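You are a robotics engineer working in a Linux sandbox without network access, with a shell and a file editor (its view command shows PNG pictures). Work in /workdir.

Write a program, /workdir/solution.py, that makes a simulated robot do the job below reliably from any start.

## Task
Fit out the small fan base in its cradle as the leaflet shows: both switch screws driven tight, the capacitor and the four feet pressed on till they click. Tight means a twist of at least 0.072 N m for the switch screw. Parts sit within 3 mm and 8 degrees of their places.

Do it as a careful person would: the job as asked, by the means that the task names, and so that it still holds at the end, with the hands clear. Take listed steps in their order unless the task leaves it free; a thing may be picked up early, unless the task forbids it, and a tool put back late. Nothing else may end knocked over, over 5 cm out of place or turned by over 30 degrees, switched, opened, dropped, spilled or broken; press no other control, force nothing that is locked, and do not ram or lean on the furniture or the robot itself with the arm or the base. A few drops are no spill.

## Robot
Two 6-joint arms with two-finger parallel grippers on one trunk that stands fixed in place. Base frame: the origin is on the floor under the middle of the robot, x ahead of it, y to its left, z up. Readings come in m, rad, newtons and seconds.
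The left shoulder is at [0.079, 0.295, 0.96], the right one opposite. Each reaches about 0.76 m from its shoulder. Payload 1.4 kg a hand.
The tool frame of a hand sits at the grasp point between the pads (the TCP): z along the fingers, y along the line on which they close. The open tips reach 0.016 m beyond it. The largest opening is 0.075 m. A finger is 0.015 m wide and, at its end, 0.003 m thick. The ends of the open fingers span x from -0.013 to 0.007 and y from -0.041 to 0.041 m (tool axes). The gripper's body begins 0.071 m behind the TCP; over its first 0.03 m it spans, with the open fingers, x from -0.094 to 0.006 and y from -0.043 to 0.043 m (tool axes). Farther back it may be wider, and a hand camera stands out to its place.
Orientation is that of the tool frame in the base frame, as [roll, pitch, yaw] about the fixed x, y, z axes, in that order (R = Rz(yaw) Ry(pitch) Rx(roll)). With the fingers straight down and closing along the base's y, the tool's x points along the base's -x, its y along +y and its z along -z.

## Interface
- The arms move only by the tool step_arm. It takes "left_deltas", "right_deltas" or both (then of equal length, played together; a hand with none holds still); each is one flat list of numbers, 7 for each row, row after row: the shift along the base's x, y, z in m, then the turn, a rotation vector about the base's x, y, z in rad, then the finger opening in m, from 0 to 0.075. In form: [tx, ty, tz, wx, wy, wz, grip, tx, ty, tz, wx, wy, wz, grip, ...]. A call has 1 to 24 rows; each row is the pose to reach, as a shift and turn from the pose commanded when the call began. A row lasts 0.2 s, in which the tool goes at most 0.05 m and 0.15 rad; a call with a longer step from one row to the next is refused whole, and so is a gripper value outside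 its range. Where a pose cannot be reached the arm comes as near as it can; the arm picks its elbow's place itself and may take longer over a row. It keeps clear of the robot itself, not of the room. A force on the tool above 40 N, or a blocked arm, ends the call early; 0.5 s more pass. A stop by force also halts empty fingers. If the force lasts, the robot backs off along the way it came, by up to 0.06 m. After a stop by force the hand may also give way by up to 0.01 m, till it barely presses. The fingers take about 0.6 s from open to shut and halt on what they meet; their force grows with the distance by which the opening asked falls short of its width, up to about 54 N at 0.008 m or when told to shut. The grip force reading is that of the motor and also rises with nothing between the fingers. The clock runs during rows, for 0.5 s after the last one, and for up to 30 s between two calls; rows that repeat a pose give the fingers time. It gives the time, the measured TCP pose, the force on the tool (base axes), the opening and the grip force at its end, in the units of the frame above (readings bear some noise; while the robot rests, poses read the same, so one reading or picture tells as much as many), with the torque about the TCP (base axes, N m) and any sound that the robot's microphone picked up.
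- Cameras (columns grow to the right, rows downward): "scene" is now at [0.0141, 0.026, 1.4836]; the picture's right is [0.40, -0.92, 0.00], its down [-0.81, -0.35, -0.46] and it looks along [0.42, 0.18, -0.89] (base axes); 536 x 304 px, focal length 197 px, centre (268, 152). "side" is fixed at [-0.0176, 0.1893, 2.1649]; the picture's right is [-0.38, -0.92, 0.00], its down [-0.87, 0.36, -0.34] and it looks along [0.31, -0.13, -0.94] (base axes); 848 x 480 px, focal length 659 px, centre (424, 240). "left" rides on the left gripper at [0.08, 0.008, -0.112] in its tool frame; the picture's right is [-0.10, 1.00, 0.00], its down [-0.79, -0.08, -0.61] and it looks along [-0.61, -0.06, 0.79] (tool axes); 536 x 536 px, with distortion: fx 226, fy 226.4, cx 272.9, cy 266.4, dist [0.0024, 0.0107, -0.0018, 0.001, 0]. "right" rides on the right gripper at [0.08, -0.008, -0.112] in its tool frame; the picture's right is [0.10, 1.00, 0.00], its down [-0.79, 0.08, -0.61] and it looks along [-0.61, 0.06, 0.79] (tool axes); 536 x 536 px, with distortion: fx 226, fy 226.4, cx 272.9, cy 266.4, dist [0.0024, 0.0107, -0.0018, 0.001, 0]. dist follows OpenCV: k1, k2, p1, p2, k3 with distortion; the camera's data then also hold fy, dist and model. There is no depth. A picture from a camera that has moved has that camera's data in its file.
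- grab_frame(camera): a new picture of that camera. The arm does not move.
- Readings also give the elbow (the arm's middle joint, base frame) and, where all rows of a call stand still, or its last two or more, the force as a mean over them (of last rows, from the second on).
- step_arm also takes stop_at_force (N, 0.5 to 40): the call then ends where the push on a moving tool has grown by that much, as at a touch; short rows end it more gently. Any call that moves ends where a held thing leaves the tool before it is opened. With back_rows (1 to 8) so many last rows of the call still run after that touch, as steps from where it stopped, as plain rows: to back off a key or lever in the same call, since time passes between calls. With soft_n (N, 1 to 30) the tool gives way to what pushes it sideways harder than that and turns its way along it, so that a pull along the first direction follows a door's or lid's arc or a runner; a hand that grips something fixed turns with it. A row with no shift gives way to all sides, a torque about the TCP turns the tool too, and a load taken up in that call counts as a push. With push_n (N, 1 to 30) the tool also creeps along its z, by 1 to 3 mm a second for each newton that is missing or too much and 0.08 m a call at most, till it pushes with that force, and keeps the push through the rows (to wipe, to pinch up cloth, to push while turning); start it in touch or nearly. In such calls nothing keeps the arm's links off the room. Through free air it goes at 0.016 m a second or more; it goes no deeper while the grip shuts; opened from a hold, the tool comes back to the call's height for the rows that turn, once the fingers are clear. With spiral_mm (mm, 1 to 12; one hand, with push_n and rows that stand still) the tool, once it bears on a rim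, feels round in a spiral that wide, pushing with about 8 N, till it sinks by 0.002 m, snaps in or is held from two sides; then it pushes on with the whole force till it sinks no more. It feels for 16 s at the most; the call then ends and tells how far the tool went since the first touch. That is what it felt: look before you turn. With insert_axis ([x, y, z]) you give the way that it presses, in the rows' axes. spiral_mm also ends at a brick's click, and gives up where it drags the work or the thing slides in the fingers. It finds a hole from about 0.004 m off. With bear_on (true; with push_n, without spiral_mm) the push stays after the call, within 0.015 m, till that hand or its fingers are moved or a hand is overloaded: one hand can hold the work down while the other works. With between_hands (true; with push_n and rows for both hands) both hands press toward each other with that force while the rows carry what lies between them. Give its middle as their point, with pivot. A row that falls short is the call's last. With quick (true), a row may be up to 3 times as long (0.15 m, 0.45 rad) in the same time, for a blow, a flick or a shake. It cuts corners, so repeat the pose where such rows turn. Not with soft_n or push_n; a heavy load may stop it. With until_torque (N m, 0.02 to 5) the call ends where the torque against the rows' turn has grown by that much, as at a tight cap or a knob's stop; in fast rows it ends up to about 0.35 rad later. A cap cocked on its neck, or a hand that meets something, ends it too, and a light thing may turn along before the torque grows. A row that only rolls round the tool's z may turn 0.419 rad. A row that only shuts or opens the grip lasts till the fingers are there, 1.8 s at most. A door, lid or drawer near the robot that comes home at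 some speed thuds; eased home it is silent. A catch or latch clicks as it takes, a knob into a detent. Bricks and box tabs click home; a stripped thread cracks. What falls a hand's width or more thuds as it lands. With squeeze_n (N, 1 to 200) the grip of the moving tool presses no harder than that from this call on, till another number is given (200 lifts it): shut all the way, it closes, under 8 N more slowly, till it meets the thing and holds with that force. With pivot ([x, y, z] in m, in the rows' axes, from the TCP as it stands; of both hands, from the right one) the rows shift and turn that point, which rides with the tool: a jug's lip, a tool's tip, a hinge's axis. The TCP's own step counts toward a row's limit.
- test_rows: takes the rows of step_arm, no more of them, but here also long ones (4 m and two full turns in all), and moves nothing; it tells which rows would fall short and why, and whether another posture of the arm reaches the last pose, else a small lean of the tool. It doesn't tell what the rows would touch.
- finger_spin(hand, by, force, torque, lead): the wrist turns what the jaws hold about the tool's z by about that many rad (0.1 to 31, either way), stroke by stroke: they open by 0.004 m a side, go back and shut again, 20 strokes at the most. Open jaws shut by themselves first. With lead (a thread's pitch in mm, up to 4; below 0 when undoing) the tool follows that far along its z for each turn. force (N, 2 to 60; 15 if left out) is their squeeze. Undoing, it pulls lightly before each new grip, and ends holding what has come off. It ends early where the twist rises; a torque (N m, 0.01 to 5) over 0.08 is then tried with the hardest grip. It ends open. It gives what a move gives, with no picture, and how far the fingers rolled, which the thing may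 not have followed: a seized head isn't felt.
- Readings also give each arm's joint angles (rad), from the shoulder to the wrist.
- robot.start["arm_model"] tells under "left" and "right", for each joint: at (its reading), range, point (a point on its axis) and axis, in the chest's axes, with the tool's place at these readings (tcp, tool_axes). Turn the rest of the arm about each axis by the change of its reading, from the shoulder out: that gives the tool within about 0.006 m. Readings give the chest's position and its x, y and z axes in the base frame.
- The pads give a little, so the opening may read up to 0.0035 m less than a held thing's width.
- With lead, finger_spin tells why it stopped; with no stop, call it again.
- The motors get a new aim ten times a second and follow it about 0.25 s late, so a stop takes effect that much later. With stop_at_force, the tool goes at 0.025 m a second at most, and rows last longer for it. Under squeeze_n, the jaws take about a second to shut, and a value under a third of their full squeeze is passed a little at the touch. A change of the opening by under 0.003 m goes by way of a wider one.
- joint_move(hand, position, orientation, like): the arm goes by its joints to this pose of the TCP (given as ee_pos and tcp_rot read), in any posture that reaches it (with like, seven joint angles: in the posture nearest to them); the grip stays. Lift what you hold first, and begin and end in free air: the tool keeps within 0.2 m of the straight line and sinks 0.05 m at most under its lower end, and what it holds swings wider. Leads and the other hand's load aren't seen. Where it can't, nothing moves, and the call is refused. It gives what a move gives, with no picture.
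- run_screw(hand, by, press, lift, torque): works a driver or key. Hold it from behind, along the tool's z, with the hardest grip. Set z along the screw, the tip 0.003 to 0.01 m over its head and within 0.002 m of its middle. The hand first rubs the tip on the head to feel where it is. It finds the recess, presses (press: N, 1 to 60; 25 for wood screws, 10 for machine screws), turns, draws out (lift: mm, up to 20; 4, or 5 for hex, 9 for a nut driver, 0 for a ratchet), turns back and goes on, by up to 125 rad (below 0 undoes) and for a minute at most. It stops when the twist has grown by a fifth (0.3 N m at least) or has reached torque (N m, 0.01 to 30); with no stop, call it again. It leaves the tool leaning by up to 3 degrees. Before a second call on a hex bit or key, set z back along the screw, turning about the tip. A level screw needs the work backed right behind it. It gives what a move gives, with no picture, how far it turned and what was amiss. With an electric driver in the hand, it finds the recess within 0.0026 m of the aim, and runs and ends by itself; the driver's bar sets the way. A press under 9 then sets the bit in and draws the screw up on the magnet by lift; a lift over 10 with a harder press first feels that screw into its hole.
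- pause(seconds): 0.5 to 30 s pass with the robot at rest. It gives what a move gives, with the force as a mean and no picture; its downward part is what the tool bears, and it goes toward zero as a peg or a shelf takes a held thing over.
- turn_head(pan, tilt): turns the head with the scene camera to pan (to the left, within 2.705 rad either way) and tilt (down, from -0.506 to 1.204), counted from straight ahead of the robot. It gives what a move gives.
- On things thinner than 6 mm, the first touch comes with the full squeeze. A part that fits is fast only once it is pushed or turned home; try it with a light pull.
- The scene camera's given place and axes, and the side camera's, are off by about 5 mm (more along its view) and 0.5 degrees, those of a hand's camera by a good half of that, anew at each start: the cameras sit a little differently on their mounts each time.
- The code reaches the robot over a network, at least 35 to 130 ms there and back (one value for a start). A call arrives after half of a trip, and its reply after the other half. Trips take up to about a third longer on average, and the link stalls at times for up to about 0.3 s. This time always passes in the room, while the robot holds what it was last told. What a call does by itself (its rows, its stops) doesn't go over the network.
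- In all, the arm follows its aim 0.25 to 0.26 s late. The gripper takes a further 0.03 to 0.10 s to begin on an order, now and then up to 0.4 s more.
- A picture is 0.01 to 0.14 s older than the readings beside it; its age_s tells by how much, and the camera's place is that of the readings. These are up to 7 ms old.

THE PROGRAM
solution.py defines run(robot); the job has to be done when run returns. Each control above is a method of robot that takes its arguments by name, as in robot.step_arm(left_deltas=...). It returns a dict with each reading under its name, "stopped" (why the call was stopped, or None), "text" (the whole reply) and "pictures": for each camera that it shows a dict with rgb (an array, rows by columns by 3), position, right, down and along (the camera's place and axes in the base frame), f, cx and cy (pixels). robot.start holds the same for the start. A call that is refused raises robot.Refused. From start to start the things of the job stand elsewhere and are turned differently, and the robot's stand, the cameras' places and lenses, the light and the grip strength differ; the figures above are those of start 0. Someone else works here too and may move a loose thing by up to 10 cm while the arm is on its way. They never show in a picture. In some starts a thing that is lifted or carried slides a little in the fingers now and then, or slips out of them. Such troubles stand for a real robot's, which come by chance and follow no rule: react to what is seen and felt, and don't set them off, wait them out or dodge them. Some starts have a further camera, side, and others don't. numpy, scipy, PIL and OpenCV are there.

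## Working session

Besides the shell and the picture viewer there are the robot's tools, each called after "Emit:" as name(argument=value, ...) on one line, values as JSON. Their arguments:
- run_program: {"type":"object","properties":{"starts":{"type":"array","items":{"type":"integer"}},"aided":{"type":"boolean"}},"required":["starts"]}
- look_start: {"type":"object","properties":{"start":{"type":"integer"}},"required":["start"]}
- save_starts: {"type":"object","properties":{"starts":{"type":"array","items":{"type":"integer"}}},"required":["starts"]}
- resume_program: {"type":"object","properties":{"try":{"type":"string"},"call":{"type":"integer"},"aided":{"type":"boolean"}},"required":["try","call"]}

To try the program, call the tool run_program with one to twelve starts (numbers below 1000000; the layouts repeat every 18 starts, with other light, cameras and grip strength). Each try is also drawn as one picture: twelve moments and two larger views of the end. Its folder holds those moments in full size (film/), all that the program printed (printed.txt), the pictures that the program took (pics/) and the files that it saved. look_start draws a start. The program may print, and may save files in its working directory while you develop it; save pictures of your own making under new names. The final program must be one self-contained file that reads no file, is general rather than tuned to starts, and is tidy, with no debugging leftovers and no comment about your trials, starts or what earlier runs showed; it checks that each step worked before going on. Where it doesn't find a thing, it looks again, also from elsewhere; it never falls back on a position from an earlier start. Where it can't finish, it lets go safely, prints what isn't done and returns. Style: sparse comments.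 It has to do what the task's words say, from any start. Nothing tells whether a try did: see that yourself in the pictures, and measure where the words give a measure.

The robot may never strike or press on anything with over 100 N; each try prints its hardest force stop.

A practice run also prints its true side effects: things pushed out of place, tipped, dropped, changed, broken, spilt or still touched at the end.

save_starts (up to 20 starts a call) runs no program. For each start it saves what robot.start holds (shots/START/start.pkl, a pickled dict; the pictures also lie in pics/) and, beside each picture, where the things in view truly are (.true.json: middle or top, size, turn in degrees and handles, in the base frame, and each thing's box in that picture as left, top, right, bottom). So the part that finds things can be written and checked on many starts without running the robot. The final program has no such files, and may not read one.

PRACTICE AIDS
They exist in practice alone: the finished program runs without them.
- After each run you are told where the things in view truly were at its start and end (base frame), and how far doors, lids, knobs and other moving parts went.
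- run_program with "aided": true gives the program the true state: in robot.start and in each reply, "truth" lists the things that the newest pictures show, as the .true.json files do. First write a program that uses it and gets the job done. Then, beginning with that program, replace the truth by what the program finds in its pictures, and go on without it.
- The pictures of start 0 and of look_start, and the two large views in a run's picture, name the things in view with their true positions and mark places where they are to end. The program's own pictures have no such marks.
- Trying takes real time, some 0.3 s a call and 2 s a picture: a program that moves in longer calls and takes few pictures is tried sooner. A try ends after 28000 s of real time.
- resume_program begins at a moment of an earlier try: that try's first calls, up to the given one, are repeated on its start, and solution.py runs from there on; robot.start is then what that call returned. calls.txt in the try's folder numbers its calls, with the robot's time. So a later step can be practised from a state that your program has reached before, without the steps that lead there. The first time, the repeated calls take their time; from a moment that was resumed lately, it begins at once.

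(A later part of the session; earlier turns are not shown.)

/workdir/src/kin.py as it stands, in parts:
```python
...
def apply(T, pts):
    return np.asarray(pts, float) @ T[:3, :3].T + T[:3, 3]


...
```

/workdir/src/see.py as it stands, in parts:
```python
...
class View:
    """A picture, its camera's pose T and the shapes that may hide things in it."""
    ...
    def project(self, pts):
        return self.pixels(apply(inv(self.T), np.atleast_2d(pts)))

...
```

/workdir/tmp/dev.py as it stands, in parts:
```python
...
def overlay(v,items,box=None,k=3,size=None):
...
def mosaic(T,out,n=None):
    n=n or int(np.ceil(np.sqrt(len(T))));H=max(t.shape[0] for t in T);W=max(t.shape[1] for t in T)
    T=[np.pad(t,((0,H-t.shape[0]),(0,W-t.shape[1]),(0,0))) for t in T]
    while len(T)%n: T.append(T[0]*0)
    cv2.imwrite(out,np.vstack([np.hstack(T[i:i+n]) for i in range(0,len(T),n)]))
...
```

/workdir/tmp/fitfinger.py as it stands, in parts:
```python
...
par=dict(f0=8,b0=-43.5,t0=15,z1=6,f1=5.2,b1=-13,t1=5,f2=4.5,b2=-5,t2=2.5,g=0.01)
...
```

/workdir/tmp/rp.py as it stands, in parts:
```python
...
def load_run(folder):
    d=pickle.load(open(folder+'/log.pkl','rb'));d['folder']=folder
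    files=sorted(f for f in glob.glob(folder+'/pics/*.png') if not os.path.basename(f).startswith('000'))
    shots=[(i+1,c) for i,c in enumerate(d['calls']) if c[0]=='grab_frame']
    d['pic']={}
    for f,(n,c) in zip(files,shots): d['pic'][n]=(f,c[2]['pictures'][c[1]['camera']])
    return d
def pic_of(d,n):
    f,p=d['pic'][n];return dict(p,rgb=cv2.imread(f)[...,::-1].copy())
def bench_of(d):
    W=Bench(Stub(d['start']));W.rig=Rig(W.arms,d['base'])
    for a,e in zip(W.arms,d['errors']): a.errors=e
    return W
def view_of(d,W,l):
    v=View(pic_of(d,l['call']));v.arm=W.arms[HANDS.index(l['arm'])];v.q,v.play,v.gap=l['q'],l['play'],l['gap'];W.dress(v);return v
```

```bash
cd /workdir && cat src/arm.py src/world.py src/devlog.py
```

```text
# ---------------------------------------------------------------- the arms

FRICTION = np.array([9, 30, 18, 16, 16, 12]) * 1e-3
SHAKE = FRICTION * (1, 1, -1, 1, 1, 1)
OPEN = 0.075


class Trouble(Exception):
    pass


def gravity_torque(chain, F):
    tau = np.zeros(6)
    at = np.array([apply(M, p) for M, p in zip(F, chain.P)])
    ax = np.array([M[:3, :3] @ a for M, a in zip(F, chain.A)])
    masses = ((1, chain.P[1] + (0, 0, 0.13), 1.47), (2, chain.P[2] + (-0.05, 0, 0.12), 0.98), (3, chain.P[3] + (0, 0, 0.04), 0.47),
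              (4, chain.wrist, 0.4), (5, apply(chain.home, (-0.04, 0, -0.09)), 0.6))
    for i, p, m in masses:
        lever = apply(F[i], p) - at[:i + 1]
        tau[:i + 1] += 9.81 * m * (ax[:i + 1, 1] * lever[:, 0] - ax[:i + 1, 0] * lever[:, 1])
    return tau


class Arm:
    # errors: joint zeros, sag, gear play, the shoulder's place, the camera's place (6 each)
    USUAL = np.r_[[0] * 6, 0, 0.5, 1.5, 3.5, 3.5, 0, -2.6, -1.8, -0.5, -0.8, -2, -1.4, [0] * 12] * 1e-3
    SPREAD = np.r_[8, 12, 12, 50, 25, 45, 0.1, 0.5, 1, 2, 4, 0.1, 0.4, [0.8] * 5, 2, 2, 2, 2, 2, 0.1, 3, 3, 3, 5, 5, 5] * 1e-3

    def __init__(self, robot, name):
        self.robot, self.name, self.chain = robot, name, Chain(robot.start, name)
        self.side, self.root = self.chain.side, self.chain.P[0]
        self.note(robot.start)
        self.lens = inv(self.chain.fk(self.q)) @ View(robot.start['pictures'][name]).told
        self.errors, self.sure = self.USUAL.copy(), None
        self.sent, self.aim, self.grip = self.chain.fk(self.q), self.q, min(self.gap, OPEN)
        self.play, self.bias, self.load = np.zeros(6), np.zeros(6), None

    def note(self, reply):
        R = Rotation.from_euler('xyz', reply[self.name + '_tcp_rot']).as_matrix()
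        self.q = self.chain.ik(pose(R, reply[self.name + '_ee_pos']))[0]
        self.gap, self.reply = reply[self.name + '_finger_gap'], reply

    # where the hand truly is

    def links(self, q, play, tau=None):
        e = self.errors
        tau = gravity_torque(self.chain, self.chain.frames(q)) if tau is None else tau
        stand = pose(None, self.root) @ twist(e[18:24]) @ pose(None, -self.root)
        return stand, q + e[:6] + e[6:12] * tau + e[12:18] * play

    def tool(self, q=None):
        stand, true = self.links(self.q, self.play) if q is None else self.links(q, 0)
        return stand @ self.chain.fk(true)

    def mount(self):
        return self.lens @ twist(self.errors[24:])

    def solve(self, T):
        """The readings at which the tool is at T, and the room left."""
        e = self.errors
        true, room = self.chain.ik(pose(None, self.root) @ inv(twist(e[18:24])) @ pose(None, -self.root) @ T)
        if room < -0.2:
            return true, room
        q = 2 * true - self.links(true, 0)[1]
        return q, min((q - self.chain.lo - FRICTION).min(), (self.chain.hi - FRICTION - q).min(), q[2] - 0.45, room)

    def balls(self, gap=None):
        hand = hand_balls(round((self.grip if gap is None else gap) / MM), self.side)
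        return hand if self.load is None else np.vstack([hand, self.load.balls()])

    # moving

    def send(self, aims, grip=None, **options):
        """One row for each of these motor aims, and more where a step would be too long."""
        self.grip = self.grip if grip is None else float(np.clip(grip, 0, OPEN))
        far = 2.8 if options.get('quick') else 0.95
        poses, last = [], self.sent
        for q in aims:
            T = self.chain.fk(np.clip(q, self.chain.lo + 0.003, self.chain.hi - 0.003))
            d = untwist(inv(last) @ T)
            n = max(1, math.ceil(max(np.linalg.norm(d[:3]) / 0.05, np.linalg.norm(d[3:]) / 0.15) / far))
            poses += [between(last, T, k / n) for k in range(1, n + 1)]
            last = T
        text = ''
        while poses:
            rows = [np.r_[T[:3, 3] - self.sent[:3, 3], rotvec(T[:3, :3] @ self.sent[:3, :3].T), self.grip] for T in poses[:24]]
            n = next((i for i, r in enumerate(rows) if np.linalg.norm(r[3:6]) > 2.8), len(rows))
            self.note(self.robot.step_arm(**{self.name + '_deltas': np.ravel(rows[:n]).tolist()}, **options))
            self.sent, poses, text = poses[n - 1], poses[n:], text + self.reply['text']
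            if self.reply['stopped']:
                break
        self.aim = aims[-1]
        return text

    def follow(self, path, grip=None, pace=1.0, rest=1):
        """Along the joint path, with the friction made up for."""
        aims, at = [], self.q
        for q in path:
            d = untwist(inv(self.chain.fk(at)) @ self.chain.fk(q))
            n = max(1, math.ceil(max(np.linalg.norm(d[:3]) / 0.04, np.linalg.norm(d[3:]) / 0.125, abs(q - at).max() / 0.16) / pace))
            for k in range(1, n + 1):
                self.play = np.clip(self.play + (q - at) / n / 0.003, -1, 1)
                aims.append(at + (q - at) * k / n + self.bias + 0.9 * FRICTION * self.play)
            at = q
        self.send(aims + aims[-1:] * rest, grip)
        return not self.reply['stopped'] and (abs(self.q - at) < 1.5 * FRICTION + 0.02).all()

    def shake(self, path, strength, grip=None):
        """Along the joint path while the motors rock to and fro, which frees the joints from their friction."""
        n = len(strength)
        knots = np.linspace(0, n - 1, len(path))
        middle = np.array([np.interp(np.arange(n), knots, column) for column in np.array(path).T]).T + self.bias
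        aims = [q + SHAKE * s * (-1) ** i for i, (q, s) in enumerate(zip(middle, strength)) for _ in (0, 1)]
        self.play = np.zeros(6)
        return self.send(aims + [middle[-1]], grip, quick=True)

    def settle(self, T, within=0.001, tries=2, grip=None):
        q = self.solve(T)[0]
        for _ in range(tries):
            self.shake([q], np.linspace(1.4, 0.8, 9), grip)
            off = np.linalg.norm((self.tool() - T)[:3, 3])
            self.bias += np.clip(q - self.q, -0.012, 0.012) * 0.7
            if off < within:
                break
        return off

    def fingers(self, grip, **options):
        return self.send([self.aim] * 2, grip, **options)

    def anchor(self):
        """Make the commanded pose known again."""
        T = self.chain.fk(self.q)
        like = list(self.reply[self.name + '_joint angles'])
        turn = Rotation.from_matrix(T[:3, :3]).as_euler('xyz').tolist()
        try:
            self.note(self.robot.joint_move(hand=self.name, position=T[:3, 3].tolist(), orientation=turn, like=like))
        except self.robot.Refused:
            pass
        self.sent, self.aim = T, self.chain.ik(T)[0]

    def picture(self):
        view = View(self.robot.grab_frame(camera=self.name)['pictures'][self.name])
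        view.arm, view.q, view.play, view.gap = self, self.q, self.play, self.gap
        self.aim_view(view)
        return view

    def aim_view(self, view):
        stand, true = self.links(view.q, view.play)
        view.tool = stand @ self.chain.fk(true)
        view.T = view.tool @ self.mount()
        view.hiders = [(hand_shape(round(view.gap / MM)), view.tool, 0.0012)]


class Rig:
    """Learns the arms' errors and the base's place from every picture that shows the base."""

    def __init__(self, arms, base):
        self.arms, self.base, self.sightings = arms, base, []

    def add(self, view, fit):
        tau = gravity_torque(view.arm.chain, view.arm.chain.frames(view.q))
        blur = 4 * np.linalg.inv(fit.info + np.eye(6) * 1e2) + np.diag([0.25e-3] * 3 + [0.6e-3] * 3) ** 2
        self.sightings.append((view.arm, view.q, view.play, tau, inv(view.T) @ fit.T, blur))
        for _ in range(3 if len(self.sightings) < 16 else 1):
            self.improve()

    def improve(self):
        H, b = np.diag(np.r_[[Arm.SPREAD[k % 30] ** -2 for k in range(60)], 1e2, 1e2, 1e1]), np.zeros(63)
        for i, arm in enumerate(self.arms):
            own = slice(30 * i, 30 * i + 30)
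            b[own] = (arm.USUAL - arm.errors) / arm.SPREAD ** 2
            if arm.sure is not None:
                lens = slice(30 * i + 24, 30 * i + 30)
                H[lens, lens] += arm.sure[1]
                b[lens] += arm.sure[1] @ (arm.sure[0] - arm.errors[24:])
        back = inv(self.base)
        for arm, q, play, tau, seen, blur in self.sightings:
            stand, true = arm.links(q, play, tau)
            F = [back @ stand @ M for M in arm.chain.frames(true)]
            camera = F[-1] @ arm.chain.home @ arm.mount()
            ax = np.array([M[:3, :3] @ a for M, a in zip(F, arm.chain.A)])
            joints = np.c_[np.cross([apply(M, p) for M, p in zip(F, arm.chain.P)], ax), ax].T
            J, k = np.zeros((6, 63)), 30 * self.arms.index(arm)
            J[:, k:k + 30] = np.hstack([joints, joints * tau, joints * play, adjoint(back @ pose(None, arm.root)), adjoint(camera)])
            J[:, 60:] = -np.eye(6)[:, [0, 1, 5]]
            r = untwist(camera @ seen)
            W = np.linalg.inv(blur + joints @ joints.T * 1e-3 ** 2)
            if sum(s[0] is arm for s in self.sightings) > 3:
                W = W / max(1, r @ W @ r / 20) ** 0.8
            H += J.T @ W @ J
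            b -= J.T @ W @ r
        x = np.linalg.solve(H, b)
        for i, arm in enumerate(self.arms):
            arm.errors = arm.errors + x[30 * i:30 * i + 30]
        self.base = self.base @ flat(x[60], x[61], 0, x[62])


# ---------------------------------------------------------------- the bench

TRUNK = Shape().prism(rect(300, 400, 0, (-20, 0)), 0, 1600, edges='')
for _y in (-300, 300):
    TRUNK.prism(disc(130, (60, _y), 8), 800, 1010, edges='')
TRUNK.done()
LEAFLET = Shape().prism(rect(300, 520, 0, (310, 0)), 0, 260, rect(120, 520, 0, (400, 0)), edges='').done()


class Thing:
    def __init__(self, name, shape, T=None):
        self.name, self.shape, self.T = name, shape, T


class Bench:
    """What is known to stand where, and the ways round it."""

    def __init__(self, robot):
        self.robot = robot
        self.arms = [Arm(robot, name) for name in HANDS]
        self.rig, self.things, self.ceiling = None, [], TABLE + 0.16
        self.rng = np.random.default_rng(0)

    @property
    def base(self):
        return self.rig.base

    def solids(self):
        fixed = [(BASE, self.base), (LEAFLET, self.base)] if self.rig else []
        return fixed + [(t.shape, t.T) for t in self.things if t.T is not None]

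    def room(self, arm, tools, balls=None, but=None):
        """For each of the tool's poses the least distance of the hand from everything else."""
        tools, balls = np.reshape(tools, (-1, 4, 4)), arm.balls() if balls is None else balls
        pts = (balls[:, :3] @ tools[:, :3, :3].transpose(0, 2, 1) + tools[:, None, :3, 3]).reshape(-1, 3)
        r = np.tile(balls[:, 3], len(tools))
        d = pts[:, 2] - self.ceiling
        for shape, T in self.solids() + [(TRUNK, np.eye(4))]:
            if but is None or T is not but.T:
                near = np.nonzero(np.linalg.norm(pts - apply(T, shape.ball[:3]), axis=1) < shape.ball[3] + r + 0.04)[0]
                if len(near):
                    d[near] = np.minimum(d[near], shape.depth(apply(inv(T), pts[near])))
        other = self.arms[arm is self.arms[0]]
        F = other.chain.frames(other.q)
        forearm = np.linspace(apply(F[2], other.chain.P[2]), apply(F[3], other.chain.P[3]), 6)
        hand = other.balls()
        obstacles = np.r_[np.c_[apply(other.tool(), hand[:, :3]), hand[:, 3]], np.c_[forearm, np.full(6, 0.05)]]
        near = np.nonzero(np.linalg.norm(pts - obstacles[:, :3].mean(0), axis=1) < 0.35)[0]
        if len(near):
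            d[near] = np.minimum(d[near], (cdist(pts[near], obstacles[:, :3]) - obstacles[:, 3]).min(1))
        return (d - r).reshape(len(tools), -1).min(1)

    def free(self, arm, a, b, margin):
        n = int(abs(b - a).max() / 0.06) + 3
        s = np.linspace(0, 1, n)
        room = self.room(arm, [arm.tool(a + k * (b - a)) for k in s])
        way = np.linalg.norm((arm.tool(a) - arm.tool(b))[:3, 3]) + 0.1 * abs(b - a).max()
        needed = np.minimum(margin, np.minimum(room[0] + 0.3 * way * s, room[-1] + 0.3 * way * (1 - s)) - 0.002)
        return (room >= needed).all()

    def raised(self, arm, q, rise):
        T = arm.tool(q)
        inward = unit(np.r_[arm.root[:2] - T[:2, 3], 0])
        for pull in (0, 0.15, 0.3, 0.6):
            up, room = arm.solve(shifted(T, (EZ + inward * pull) * rise))
            if room > 0:
                return up
        return q

    def route(self, arm, goal, margin=0.025):
        rises = sorted(((a, b) for a in (0, 0.04, 0.08, 0.14) for b in (0, 0.04, 0.08, 0.14)), key=sum)
        for hub in (False, True):
            for a, b in rises:
                way = [self.raised(arm, arm.q, a)] * (a > 0) + [self.raised(arm, goal, b)] * (b > 0) + [goal]
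                if hub:
                    middle = (arm.q + goal) / 2
                    way.insert(int(a > 0), np.r_[middle[0], 0.25, 1.3, 1.3, middle[4:]])
                if all(self.free(arm, p, q, margin) for p, q in zip([arm.q] + way, way)):
                    return way
        return None

    def travel(self, arm, goal, grip=None):
        for _ in range(3):
            way = self.route(arm, goal)
            if way is None:
                raise Trouble('no free way for the %s arm' % arm.name)
            if arm.follow(way, grip):
                return
            arm.anchor()
        raise Trouble('the %s arm does not get where it is sent' % arm.name)

    def park(self, arm):
        self.travel(arm, np.array([0.95 * arm.side * arm.chain.A[0, 2], -0.1, 1.55, 1.2, math.pi / 2, 0]))

    # looking

    def outlooks(self, arm, target, distance, spin=None, tilt=None):
        """Postures from which the arm's camera sees the point, the best first."""
        u = self.rng.uniform
        heading = math.atan2(*(target - arm.root)[1::-1])
        found = []
        for _ in range(500):
            turn = u(-2.2, 2.2) if spin is None else spin + u(-0.3, 0.3)
            lean = u(-0.2, 0.8) if tilt is None else tilt + u(-0.15, 0.15)
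            R = rot(EZ * heading) @ rot(-EY * lean) @ rot(EZ * turn) @ DOWN
            aside = u(-0.4, 0.4)
            ray, far = R @ unit([u(-0.42, -0.12), aside, 1]), distance / u(0.4, 1)
            q, room = arm.solve(pose(R, target - ray * far - R @ arm.lens[:3, 3]))
            if room > 0.03 and ray[2] < -0.35:
                found.append((far / distance / -ray[2] + aside ** 2 + 0.08 * abs(q - arm.q).max(), q, target - ray * far))
        for _, q, eye in sorted(found, key=lambda f: f[0]):
            if self.room(arm, arm.tool(q))[0] > 0.03:
                yield q, eye

    def look_at(self, arm, target, distance, **how):
        for q, _ in self.outlooks(arm, np.asarray(target), distance, **how):
            if self.route(arm, q) is not None:
                self.travel(arm, q)
                return self.look(arm)
        return None

    def dress(self, view):
        view.arm.aim_view(view)
        view.hiders += [(t.shape, t.T, 0.0008) for t in self.things if t.T is not None]
        if view.arm.load:
            view.hiders.append((view.arm.load.thing.shape, view.tool @ view.arm.load.T, 0.001))

    def look(self, arm):
        """Take a picture; view.base is where the base stands in it, if it shows."""
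        view = arm.picture()
        self.dress(view)
        view.base, view.share = None, 0.0
        if len(view.visible(BASE, self.base)) > 150:
            known = sum(s[0] is arm for s in self.rig.sightings) > 3
            fit = fit_edges(BASE, self.base, [view], [0.006] * 3 + [0.02] * 3, (5, 4, 3, 2, 1.5, 1.5)) if known else None
            if fit is None or fit.share < 0.6:
                guess = view.T @ inv(swing_to_match(BASE, self.base, view, 42, (-0.1, -0.05, 0, 0.05, 0.1))) @ self.base
                other = fit_edges(BASE, guess, [view], [0.02] * 3 + [0.1] * 3, (10, 8, 6, 5, 4, 3, 2, 2, 1.5, 1.5))
                fit = other if fit is None or other.share > fit.share + 0.1 else fit
            view.share = fit.share
            if fit.share > 0.5:
                seen = inv(view.T) @ fit.T
                self.rig.add(view, fit)
                self.dress(view)
                view.base, view.info = view.T @ seen, fit.info
        return view

    def find_base(self):
        pan, tilt = self.robot.start['head pan, tilt']
        for turn in (0, 0.4, -0.4, 0.8, -0.8):
            self.robot.turn_head(pan=pan + turn, tilt=tilt)
            view = View(self.robot.grab_frame(camera='scene')['pictures']['scene'])
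            hsv = cv2.cvtColor(view.rgb, cv2.COLOR_RGB2HSV)
            teal = (abs(hsv[..., 0] - 92.0) < 9) & (hsv[..., 1] > 90) & (hsv[..., 2] > 30)
            outlines = cv2.findContours(teal.astype(np.uint8), cv2.RETR_EXTERNAL, cv2.CHAIN_APPROX_NONE)[0]
            for outline in sorted(outlines, key=cv2.contourArea, reverse=True)[:3]:
                middle, size, angle = cv2.minAreaRect(view.on_level(outline[:, 0], TABLE + 0.075)[:, :2].astype(np.float32))
                if 0.13 < min(size) < 0.2 and 0.18 < max(size) < 0.25:
                    yaw = math.radians(angle + 90 * (size[0] > size[1]))
                    yaw += math.pi * (np.dot(middle, (math.cos(yaw), math.sin(yaw))) < 0)
                    self.rig = Rig(self.arms, flat(*middle, TABLE, yaw))
                    return
        raise Trouble('the fan base is not in sight')


import pickle, time, traceback, os
np.set_printoptions(precision=2, suppress=True, linewidth=200)
class Spy:
    def __init__(s, robot):
        s._r = robot; s.start = robot.start; s.Refused = robot.Refused; s.calls = []; s.n = 0; s.t = 0
    def __getattr__(s, k):
        f = getattr(s._r, k)
        def g(**kw):
            s.n += 1
            o = f(**kw); s.t = o.get('t', s.t)
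            if o.get('truth') is not None: s.truth = o['truth']
            s.calls.append((k, kw, {a: ({c: {x: y for x, y in p.items() if x != 'rgb'} for c, p in b.items()} if a == 'pictures' else b) for a, b in o.items()}))
            for p in (o.get('pictures') or {}).values(): p['call'] = s.n
            return o
        return g
def extra(text):
    return ' | '.join(l for l in text.split('\n') if l and not l.startswith(('left', 'right', 'chest', 'head', 't:')))
```

```bash
cd /workdir && cat tmp/e.py tmp/rp.py tmp/dev.py tmp/fitfinger.py tmp/mock.py tmp/layouts.py tmp/close.py
```

```text
def run(robot):
    robot=Spy(robot);W=Bench(robot);log=[];t0=time.process_time()
    def keep(tag,v):
        if v is None: print('none',tag);return
        log.append(dict(tag=tag,call=robot.n,arm=v.arm.name,q=v.q,play=v.play,gap=v.gap,share=getattr(v,'share',0),truth=getattr(robot,'truth',None)))
    try:
        for A in W.arms:
            A.anchor();W.park(A)
        W.find_base();rough=W.base.copy()
        for A in W.arms:
            centre=lambda:apply(W.base,(0,0,0.06))
            for spin,tilt,g in ((0,0.2,0.075),(1.3,0.2,0.05),(-1.3,0.2,0.03),(0,0.7,0.075)):
                A.grip=g;keep('base',W.look_at(A,centre(),0.24,spin=spin,tilt=tilt))
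            for p in ([(-0.16,0.22),(-0.17,0),(0.12,0.06),(0,0.28),(0.12,-0.12)] if A.side>0 else [(-0.17,-0.12),(-0.14,-0.32),(0.06,-0.3),(0.1,-0.14)]):
                keep('survey',W.look_at(A,apply(W.base,(*p,0)),0.24))
            if A.side>0: keep('leaflet',W.look_at(A,apply(W.base,(0.2,0,0.1)),0.25,spin=0,tilt=0.7))
            W.park(A)
        print('base',W.base[:2,3]*1e3,math.degrees(yaw_of(W.base)),'rough',rough[:2,3]*1e3,np.array([l['share'] for l in log]),robot.t,round(time.process_time()-t0),sum(c[0]=='joint_move' for c in robot.calls))
    except Exception: traceback.print_exc()
    pickle.dump(dict(log=log,calls=robot.calls,start={k:v for k,v in robot.start.items()},errors=[a.errors for a in W.arms],base=W.base),open('log.pkl','wb'))
import os
os.environ.setdefault('SRC','kin shape see parts hand arm world')
exec(open('/workdir/tmp/dev.py').read())
class Stub:
    Refused=RuntimeError
    def __init__(s,start): s.start=start
def load_run(folder):
    d=pickle.load(open(folder+'/log.pkl','rb'));d['folder']=folder
    files=sorted(f for f in glob.glob(folder+'/pics/*.png') if not os.path.basename(f).startswith('000'))
    shots=[(i+1,c) for i,c in enumerate(d['calls']) if c[0]=='grab_frame']
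    d['pic']={}
    for f,(n,c) in zip(files,shots): d['pic'][n]=(f,c[2]['pictures'][c[1]['camera']])
    return d
def pic_of(d,n):
    f,p=d['pic'][n];return dict(p,rgb=cv2.imread(f)[...,::-1].copy())
def bench_of(d):
    W=Bench(Stub(d['start']));W.rig=Rig(W.arms,d['base'])
    for a,e in zip(W.arms,d['errors']): a.errors=e
    return W
def view_of(d,W,l):
    v=View(pic_of(d,l['call']));v.arm=W.arms[HANDS.index(l['arm'])];v.q,v.play,v.gap=l['q'],l['play'],l['gap'];W.dress(v);return v
import sys,pickle,json,glob,time,os
for f in os.environ.get('SRC','kin shape see').split(): exec(open(f'/workdir/src/{f}.py').read())
np.set_printoptions(precision=2,suppress=True,linewidth=170)
def read_pose(o,h): return pose(Rotation.from_euler('xyz',o[h+'_tcp_rot']).as_matrix(),o[h+'_ee_pos'])
def overlay(v,items,box=None,k=3,size=None):
    if box is None:
        uv=np.vstack([v.project(apply(T,s.P)) for s,T in items[:1]]);lo=uv.min(0);hi=uv.max(0);c=(lo+hi)/2;r=max(hi-lo)/2*1.15+8
        box=[int(c[0]-r),int(c[1]-r),int(c[0]-r)+int(2*r),int(c[1]-r)+int(2*r)]
    x0,y0,x1,y1=box
    if size: k=size/(x1-x0)
    M=np.array([[k,0,k*(0.5-x0)-0.5],[0,k,k*(0.5-y0)-0.5]])
    im=cv2.warpAffine(v.rgb,M,(int(round((x1-x0)*k)),int(round((y1-y0)*k))),flags=cv2.INTER_CUBIC).astype(np.float32)
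    im=(255*np.clip(im/max(np.percentile(im,99.5),1),0,1)**0.8).astype(np.uint8)[...,::-1].copy()
    for j,(s,T) in enumerate(items):
        idx=v.visible(s,T)
        if len(idx)==0: continue
        for p in v.project(apply(T,s.P[idx]))@M[:,:2].T+M[:,2]:
            cv2.circle(im,(int(p[0]*16),int(p[1]*16)),12,[(255,0,255),(0,255,0),(0,0,255),(255,128,0)][j%4],-1,cv2.LINE_AA,4)
    return im[::-1,::-1].copy() if v.rgb.shape[0]==536 else im
def mosaic(T,out,n=None):
    n=n or int(np.ceil(np.sqrt(len(T))));H=max(t.shape[0] for t in T);W=max(t.shape[1] for t in T)
    T=[np.pad(t,((0,H-t.shape[0]),(0,W-t.shape[1]),(0,0))) for t in T]
    while len(T)%n: T.append(T[0]*0)
    cv2.imwrite(out,np.vstack([np.hstack(T[i:i+n]) for i in range(0,len(T),n)]))
def refine(build,par,free,obs,sig,iters=6,reach=(3,2,2,1.5,1.5,1.5,1.5,1.5),psig=2.0):
    """obs: list of [views,T]; poses marginalised, shape parameters shared"""
    par=dict(par);p0=dict(par)
    for it in range(iters):
        S=build(par);D=[]
        for k in free:
            S2=build({**par,k:par[k]+1e-4});D.append((S2.P-S.P)/1e-4 if S2.P.shape==S.P.shape else S.P*0)
        D=np.array(D);H=np.eye(len(free))/psig**2;b=np.array([p0[k]-par[k] for k in free])/psig**2;res=[]
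        for ob in obs:
            if len(ob)<3: ob.append(ob[1])
            f=fit_edges(S,ob[1],ob[0],sig,reaches=(reach[it],1.5),prior=ob[2]);ob[1]=T=f.T
            JJ=[];rr=[];ww=[]
            for v in ob[0]:
                idx=v.visible(S,T)
                if len(idx)==0: continue
                X,uv,n=v.contour(S,T,idx);off,g=v.edges(uv,n,reach[it],S.tone)
                m=n*v.f/X[:,2:];m=np.c_[m,-np.sum(m*X[:,:2],1)/X[:,2]]@v.T[:3,:3].T@T[:3,:3]
                JJ.append(np.c_[m,np.cross(S.P[idx],m),np.einsum('kni,ni->nk',D[:,idx],m)]);rr.append(off)
                ww.append(np.clip((g-3)/20,0,1)/(1+(off/(0.45*reach[it]))**2)**2/0.36)
            if not JJ: continue
            J=np.vstack(JJ);r=np.concatenate(rr);w=np.concatenate(ww)
            A=J.T@(J*w[:,None]);c=J.T@(w*r);st=np.diag(1/np.square(sig));A[:6,:6]+=st;c[:6]-=st@untwist(inv(ob[2])@T)
            G=A[6:,:6]@np.linalg.inv(A[:6,:6]);H+=A[6:,6:]-G@A[:6,6:];b+=c[6:]-G@c[:6]
            res.append((np.sqrt((w*r*r).sum()/w.sum()),f.share))
        x=np.linalg.solve(H,b)
        for k,d in zip(free,x): par[k]+=d*1.3
    sd=np.sqrt(np.diag(np.linalg.inv(H)))
    print('rms,share',np.mean(res,0),' '.join(f'{k}={par[k]:.2f}({s:.2f})' for k,s in zip(free,sd)))
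    return par
def plot(xs,ys,title='',cols=None,size=(330,240),line=False):
    W,H=size;im=np.full((H,W,3),255,np.uint8);xs=np.asarray(xs,float);ys=np.asarray(ys,float)
    x0,x1,y0,y1=xs.min(),xs.max()+1e-9,ys.min(),ys.max()+1e-9
    f=lambda x,y:(int(35+(x-x0)/(x1-x0)*(W-45)),int(H-20-(y-y0)/(y1-y0)*(H-40)))
    if x0<0<x1: cv2.line(im,f(0,y0),f(0,y1),(200,200,200))
    if y0<0<y1: cv2.line(im,f(x0,0),f(x1,0),(200,200,200))
    if ys.ndim==1: ys=ys[:,None]
    for k in range(ys.shape[1]):
      for i,(x,y) in enumerate(zip(xs,ys[:,k])):
        c=[(255,0,0),(0,0,255),(0,160,0),(0,0,0),(200,0,200),(0,180,180)][k if cols is None else int(cols[i])]
        cv2.circle(im,f(x,y),2,c,-1)
        if line and i: cv2.line(im,f(xs[i-1],ys[i-1,k]),f(x,y),c)
    for t,p in ((title,(60,12)),(f'{y1:.3g}',(0,24)),(f'{y0:.3g}',(0,H-20)),(f'{x0:.3g}',(30,H-4)),(f'{x1:.3g}',(W-45,H-4))): cv2.putText(im,t,p,0,0.42,(0,0,0),1)
    return im
exec(open('/workdir/tmp/rp.py').read())
import copy
def fshape(p,gap):
    L=[[-36,p['f0'],p['b0'],p['t0']],[p['z1'],p['f1'],p['b1'],p['t1']],[16,p['f2'],p['b2'],p['t2']]]
    s=Shape(1.5,-np.ones(3))
    for y in (-gap/2-p['g'],gap/2+p['g']):
        for a,b in zip(L,L[1:]): s.prism(finger_cut(a,y),a[0],b[0],finger_cut(b,y),edges='ST' if b[0]==16 else 'S')
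    return s.done()
par=dict(f0=8,b0=-43.5,t0=15,z1=6,f1=5.2,b1=-13,t1=5,f2=4.5,b2=-5,t2=2.5,g=0.01)
obs=[]
for f in sorted(glob.glob('runs/00[89]_start*')):
    d=load_run(f);W=bench_of(d)
    for A in W.arms:
        L=[l for l in d['log'] if l['arm']==A.name];vs=[]
        for g in (75,50,30):
            for l in [l for l in L if abs(l['gap']*1e3-g)<2][:2]:
                v=View(pic_of(d,l['call']));v.gap=l['gap']*1e3;v.T=A.lens;vs.append(v)
        if len({round(v.gap) for v in vs})>=3: obs.append([vs,np.eye(4),A.errors[24:],f,A.name])
print(len(obs));sig=np.array([3e-3]*3+[5e-3]*3)
def sh(p,vs):
    c={};return [c.setdefault(round(v.gap,1),None) or c.__setitem__(round(v.gap,1),fshape(p,v.gap)) or c[round(v.gap,1)] for v in vs]
free=list(par);p0=dict(par)
for it,reach in enumerate((4,3,3,2,2,1.5,1.5,1.5)):
    H=np.eye(len(free))/9;b=np.array([p0[k]-par[k] for k in free])/9;res=[];cache={}
    for ob in obs:
        S=sh(par,ob[0]);f=fit_edges(S,ob[1],ob[0],sig,reaches=(12,10,8,6,5,4) if it==0 else (reach,reach),prior=np.eye(4));ob[1]=T=f.T
        JJ=[];rr=[];ww=[]
        for v,s in zip(ob[0],S):
            k=round(v.gap/5)
            if k not in cache:
                s0=fshape(par,v.gap);cache[k]=np.array([(fshape({**par,a:par[a]+1e-4},v.gap).P-s0.P)/1e-4 for a in free])
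            idx=v.visible(s,T);X,uv,n=v.contour(s,T,idx);off,g=v.edges(uv,n,reach,s.tone)
            m=n*v.f/X[:,2:];m=np.c_[m,-np.sum(m*X[:,:2],1)/X[:,2]]@v.T[:3,:3].T@T[:3,:3]
            JJ.append(np.c_[m,np.cross(s.P[idx],m),np.einsum('kni,ni->nk',cache[k][:,idx],m)]);rr.append(off);ww.append(np.clip((g-3)/20,0,1)/(1+(off/(0.45*reach))**2)**2/0.36)
        J=np.vstack(JJ);r=np.concatenate(rr);w=np.concatenate(ww)
        A=J.T@(J*w[:,None]);c=J.T@(w*r);st=np.diag(1/sig**2);A[:6,:6]+=st;c[:6]-=st@untwist(T)
        G=A[6:,:6]@np.linalg.inv(A[:6,:6]);H+=A[6:,6:]-G@A[:6,6:];b+=c[6:]-G@c[:6];res.append((np.sqrt((w*r*r).sum()/w.sum()),f.share))
    for k,x in zip(free,np.linalg.solve(H,b)): par[k]+=x
    print(np.mean(res,0),' '.join(f'{k}={par[k]:.2f}' for k in free))
E1=[];E2=[]
for ob in obs:
    A=Arm(Stub(load_run(ob[3])['start']),ob[4]);e=untwist(inv(A.lens)@inv(ob[1])@A.lens);E1.append(e);E2.append(ob[2])
E1=np.array(E1)*1e3;E2=np.array(E2)*1e3
print('fingers',E1.mean(0),E1.std(0));print('base',E2.mean(0),E2.std(0));print('diff',(E1-E2).std(0),np.array([np.corrcoef(E1[:,k],E2[:,k])[0,1] for k in range(6)]))
mosaic([overlay(v,[(fshape(par,v.gap),obs[3][1])],box=[190,215,350,325],size=520) for v in (obs[3][0][0],obs[3][0][2],obs[3][0][-1])],'tmp/a.png',3)
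import pickle,sys,time
exec(open('/workdir/solution.py').read())
class Mock:
    Refused=RuntimeError
    def __init__(s,st):
        s.start=pickle.load(open(f'/workdir/shots/{st}/start.pkl','rb'));s.o=dict(s.start);s.c={h:Chain(s.start,h) for h in HANDS};s.rows=0
        s.T={h:pose(Rotation.from_euler('xyz',s.o[h+'_tcp_rot']).as_matrix(),s.o[h+'_ee_pos']) for h in HANDS}
    def out(s):
        for h in HANDS: s.o[h+'_ee_pos']=s.T[h][:3,3];s.o[h+'_tcp_rot']=Rotation.from_matrix(s.T[h][:3,:3]).as_euler('xyz')
        return dict(s.o,pictures={})
    def step_arm(s,quick=False,**kw):
        for h in HANDS:
            if h+'_deltas' in kw:
                R=np.reshape(kw[h+'_deltas'],(-1,7));assert len(R)<=24;s.rows+=len(R);r=R[-1];s.T[h]=pose(rot(r[3:6])@s.T[h][:3,:3],s.T[h][:3,3]+r[:3]);s.o[h+'_finger_gap']=r[6];s.o['t']+=0.5+0.2*len(R)
        return s.out()
    def joint_move(s,**kw): return s.out()
    def turn_head(s,**kw): return s.out()
    def grab_frame(s,camera): return dict(pictures={camera:dict(s.start['pictures'][camera])},text='',stopped=None)
if __name__=='__main__':
    os.chdir('/tmp')
    for st in sys.argv[1:]: run(Mock(int(st)))
exec(open('/workdir/tmp/dev.py').read())
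def truth(st):
    out={}
    for f in sorted(glob.glob(f'shots/{st}/pics/*.true.json')):
        d=json.load(open(f));d=d['things'] if isinstance(d,dict) and 'things' in d else d
        for t in d: out[(t['name'],tuple(t.get('centre',t.get('top',[0]))))]=t
    return list(out.values())
if __name__=='__main__':
  for st in range(18):
    T=truth(st);s=''
    for t in T:
        if 'centre' not in t: continue
        x,y,z=t['centre'];l=math.hypot(x-.06,y-.3);r=math.hypot(x-.06,y+.3)
        n=t['name'].split()[0][:3] if 'key' in t['name'] else t['name'].split()[-1][:4]
        if min(l,r)>0.58 or l>0.64: s+=f" {n}({x*100:.0f},{y*100:.0f}|{l*100:.0f}/{r*100:.0f})"
    print(st,len(T),s)
exec(open('/workdir/tmp/dev.py').read())
def load():
    out=[]
    for st in (9,14,2):
        start,logs,extra=pickle.load(open(f'runs/006_start{st}/log.pkl','rb'))
        tag=None
        for e in logs['left']:
            if e[0]=='tag': tag=e
            if e[0]=='snap':
                tr=[t for t in start['truth'] if t['name']==tag[1]]
                out.append(dict(st=st,name=tag[1],c=np.array(tag[2]) if len(tag)>2 else None,pic=e[1],o=e[2],truth=tr[0] if tr else None,all=start['truth']))
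    return out
def crop(d,r,size=330):
    v=View(d['pic']);uv=v.project(d['c'])[0];z=apply(inv(v.T),d['c'])[2];R=int(r*226/z)
    return overlay(v,[],box=[int(uv[0]-R),int(uv[1]-R),int(uv[0]-R)+2*R,int(uv[1]-R)+2*R],size=size)
if __name__=='__main__':
    D=load();T=[]
    r=float(sys.argv[1]);size=int(sys.argv[2]);n=int(sys.argv[3])
    for name in sys.argv[4:]:
        T+=[crop(d,r,size) for d in D if name in d['name']][:n]
    mosaic(T,'tmp/a.png',4)
```

View /workdir/start0/pics/000_side.png

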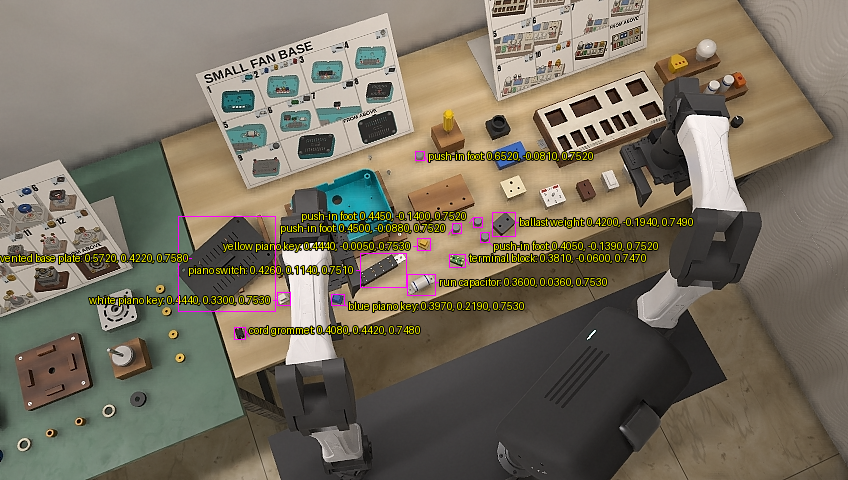

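```bash
cd /workdir && cat > tmp/t.py <<'E'
exec(open('/workdir/tmp/rp.py').read())
T=[]
for f in sorted(glob.glob('runs/00[89]_start*'),key=lambda s:int(s.split('start')[1])):
    d=load_run(f);W=bench_of(d)
    l=[l for l in d['log'] if l['tag']=='leaflet']
    if not l: continue
    v=view_of(d,W,l[0])
    # rectify leaflet plane roughly
    u=np.linspace(0.24,-0.24,480);w=np.linspace(0.27,0,270)
    U,Wg=np.meshgrid(u,w);P=np.stack([0.165+Wg*0.6,U,Wg*0.8],-1).reshape(-1,3)
    uv=v.project(apply(W.base,P)).reshape(270,480,2).astype(np.float32)
    im=cv2.remap(v.rgb,uv[...,0],uv[...,1],cv2.INTER_CUBIC)[...,::-1].copy()
    cv2.putText(im,f.split('start')[1],(5,20),0,0.7,(0,0,255),2)
    T.append(im)
mosaic(T[:9],'tmp/a.png',3)
E
python tmp/t.py
```

```text
(no output)
```

View /workdir/tmp/a.png

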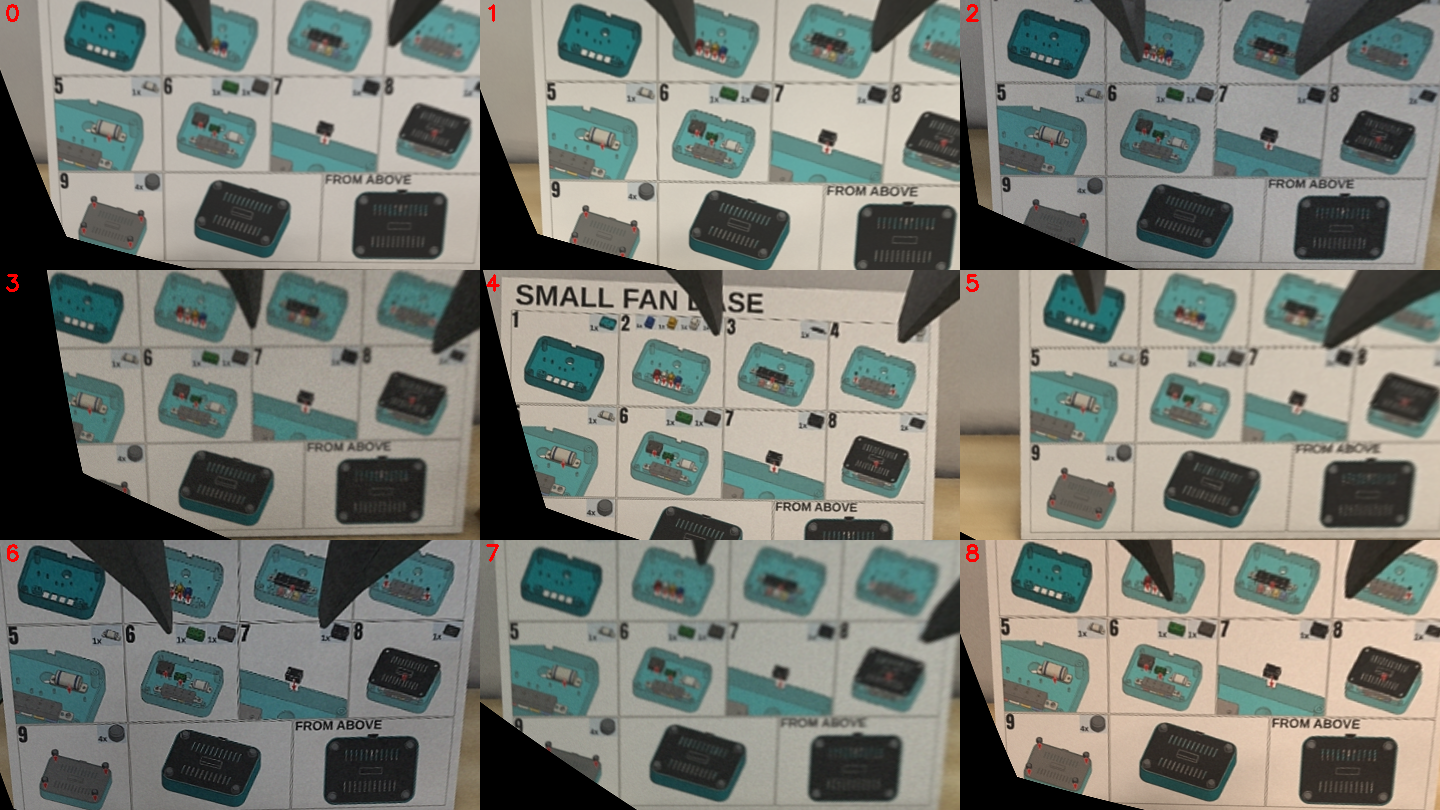

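```bash
cd /workdir && sed -i 's/u=np.linspace(0.24,-0.24,480);w=np.linspace(0.27,0,270)/u=np.linspace(0.08,-0.06,210);w=np.linspace(0.26,0.16,150)/; s/reshape(270,480,2)/reshape(150,210,2)/; s/mosaic(T\[:9\],.tmp\/a.png.,3)/mosaic(T,"tmp\/a.png",6)/' tmp/t.py && python tmp/t.py
```

```text
(no output)
```

View /workdir/tmp/a.png

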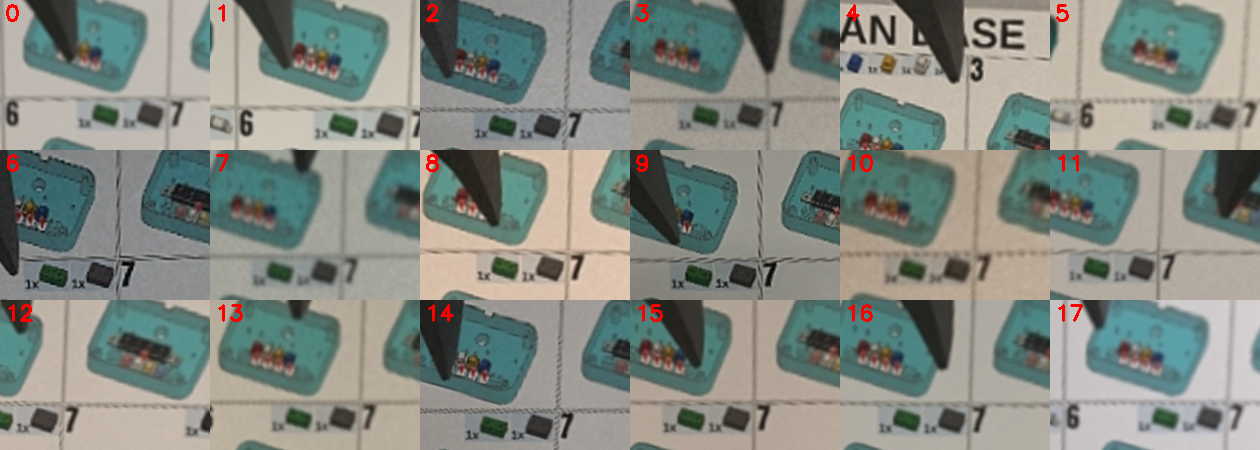

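```bash
cd /workdir && cat > tmp/t.py <<'E'
exec(open('/workdir/tmp/rp.py').read())
d=load_run('runs/008_start6');W=bench_of(d)
L=[l for l in d['log'] if l['arm']=='left']
T=[]
for l in L[:4]:
    v=View(pic_of(d,l['call']));T.append(overlay(v,[],box=[170,200,380,380],size=630))
mosaic(T,'tmp/a.png',2)
E
python tmp/t.py
```

```text
(no output)
```

View /workdir/tmp/a.png

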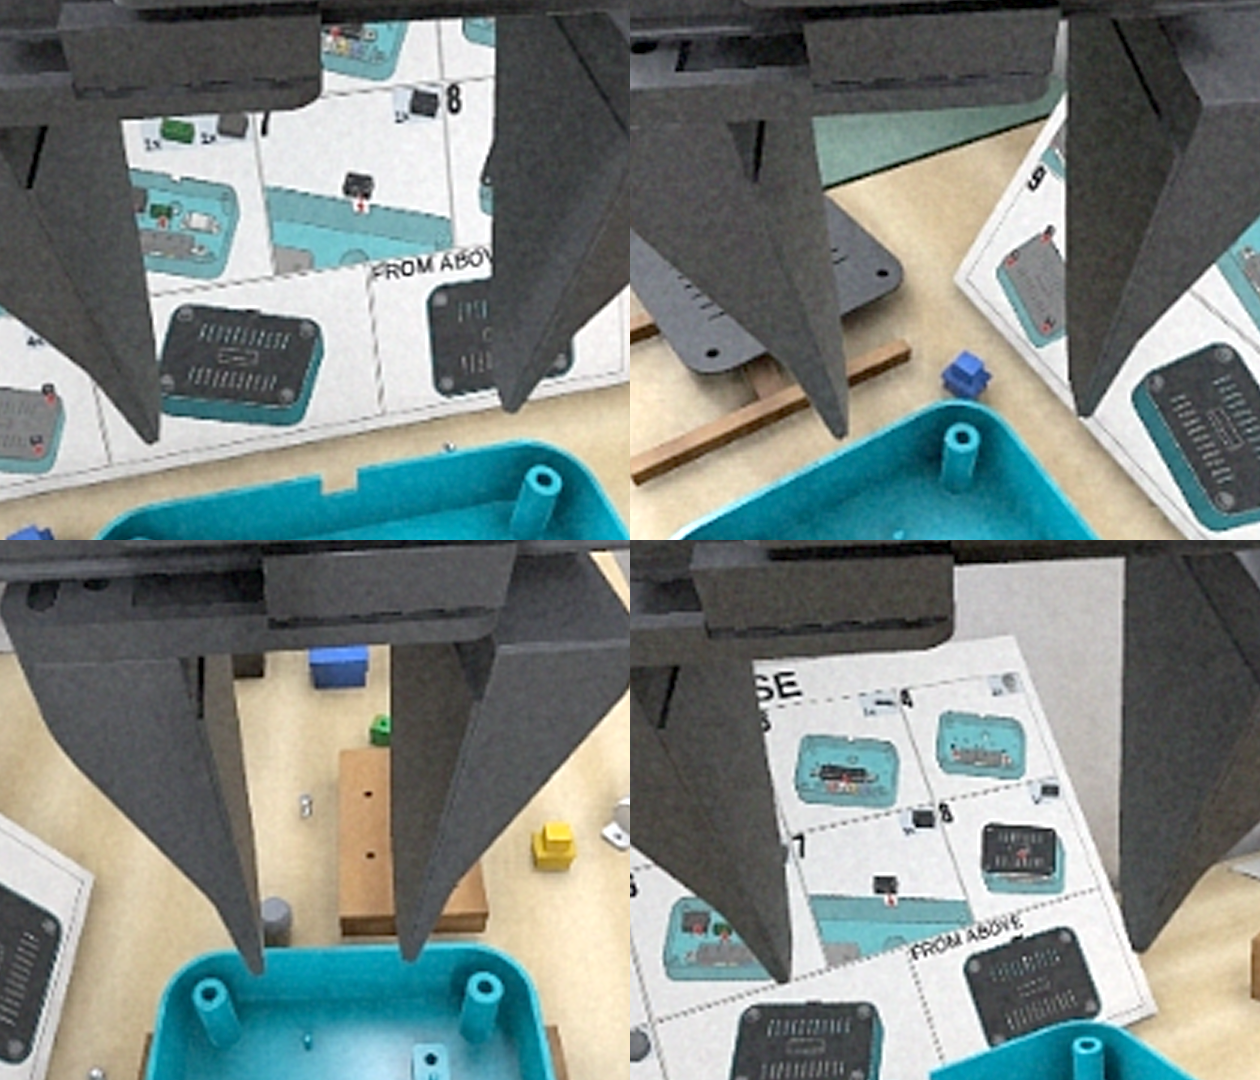

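```bash
cd /workdir && python - <<'E'
s=open('tmp/fitfinger.py').read()
s=s.replace("L=[[-36,p['f0'],p['b0'],p['t0']],[p['z1'],p['f1'],p['b1'],p['t1']],[16,p['f2'],p['b2'],p['t2']]]",
"L=[[-36,p['f0'],p['b0'],p['t0']],[-6,p['f3'],p['b3'],p['t3']],[11,p['f1'],p['b1'],p['t1']],[16,p['f2'],p['b2'],p['t2']]]")
s=s.replace("par=dict(f0=8,b0=-43.5,t0=15,z1=6,f1=5.2,b1=-13,t1=5,f2=4.5,b2=-5,t2=2.5,g=0.01)","par=dict(f0=8,b0=-43.5,t0=16,f3=6,b3=-21,t3=7,f1=5,b1=-8,t1=4,f2=3,b2=-4,t2=2.5,g=0.01)")
s=s.replace("H=np.eye(len(free))/9;b=np.array([p0[k]-par[k] for k in free])/9","H=np.eye(len(free))*30;b=np.array([p0[k]-par[k] for k in free])*30")
s=s.replace("res=[];cache={}","res=[];cache={};stiff=np.diag(1/sig**2)")
s=s.replace("for ob in obs:\n    A=Arm","pickle.dump((par,[(o[1],o[2],o[3],o[4]) for o in obs]),open('tmp/finger.pkl','wb'))\nfor ob in obs:\n    A=Arm")
open('tmp/fitfinger.py','w').write(s)
E
time python tmp/fitfinger.py
```

```text
34
[0.57 0.65] f0=7.94 b0=-41.72 t0=16.04 f3=5.98 b3=-22.34 t3=6.43 f1=6.29 b1=-10.10 t1=3.65 f2=3.67 b2=-4.31 t2=3.26 g=0.38
[0.38 0.78] f0=7.97 b0=-41.57 t0=15.92 f3=5.56 b3=-22.53 t3=6.65 f1=6.40 b1=-10.45 t1=3.57 f2=4.53 b2=-4.49 t2=2.42 g=0.43
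[0.38 0.78] f0=7.84 b0=-41.60 t0=15.87 f3=5.25 b3=-22.70 t3=6.74 f1=6.28 b1=-10.62 t1=3.51 f2=5.53 b2=-4.55 t2=2.26 g=0.43
[0.31 0.81] f0=7.72 b0=-41.72 t0=15.83 f3=4.99 b3=-22.66 t3=6.84 f1=6.34 b1=-10.48 t1=3.37 f2=5.69 b2=-4.43 t2=2.41 g=0.39
[0.3  0.81] f0=7.71 b0=-41.73 t0=15.82 f3=4.89 b3=-22.66 t3=6.88 f1=6.39 b1=-10.45 t1=3.30 f2=5.75 b2=-4.43 t2=2.44 g=0.38
[0.26 0.81] f0=7.67 b0=-41.79 t0=15.85 f3=4.80 b3=-22.59 t3=6.92 f1=6.32 b1=-10.30 t1=3.34 f2=5.72 b2=-4.36 t2=2.49 g=0.34
[0.26 0.81] f0=7.67 b0=-41.85 t0=15.87 f3=4.77 b3=-22.55 t3=6.94 f1=6.30 b1=-10.25 t1=3.36 f2=5.73 b2=-4.34 t2=2.50 g=0.32
[0.26 0.81] f0=7.66 b0=-41.89 t0=15.90 f3=4.77 b3=-22.53 t3=6.95 f1=6.29 b1=-10.23 t1=3.38 f2=5.75 b2=-4.34 t2=2.50 g=0.31
fingers [ 0.57 -0.27 -0.13 -0.58  0.4   0.91] [2.09 1.64 3.98 2.19 2.82 2.83]
base [ 0.72  0.73 -0.97 -1.72  0.83  0.27] [1.86 1.72 3.45 2.79 2.59 1.98]
diff [0.49 1.05 1.03 1.67 2.42 1.79] [0.98 0.81 0.97 0.8  0.6  0.78]
real	0m15.051s
user	0m14.619s
sys	0m0.445s
```

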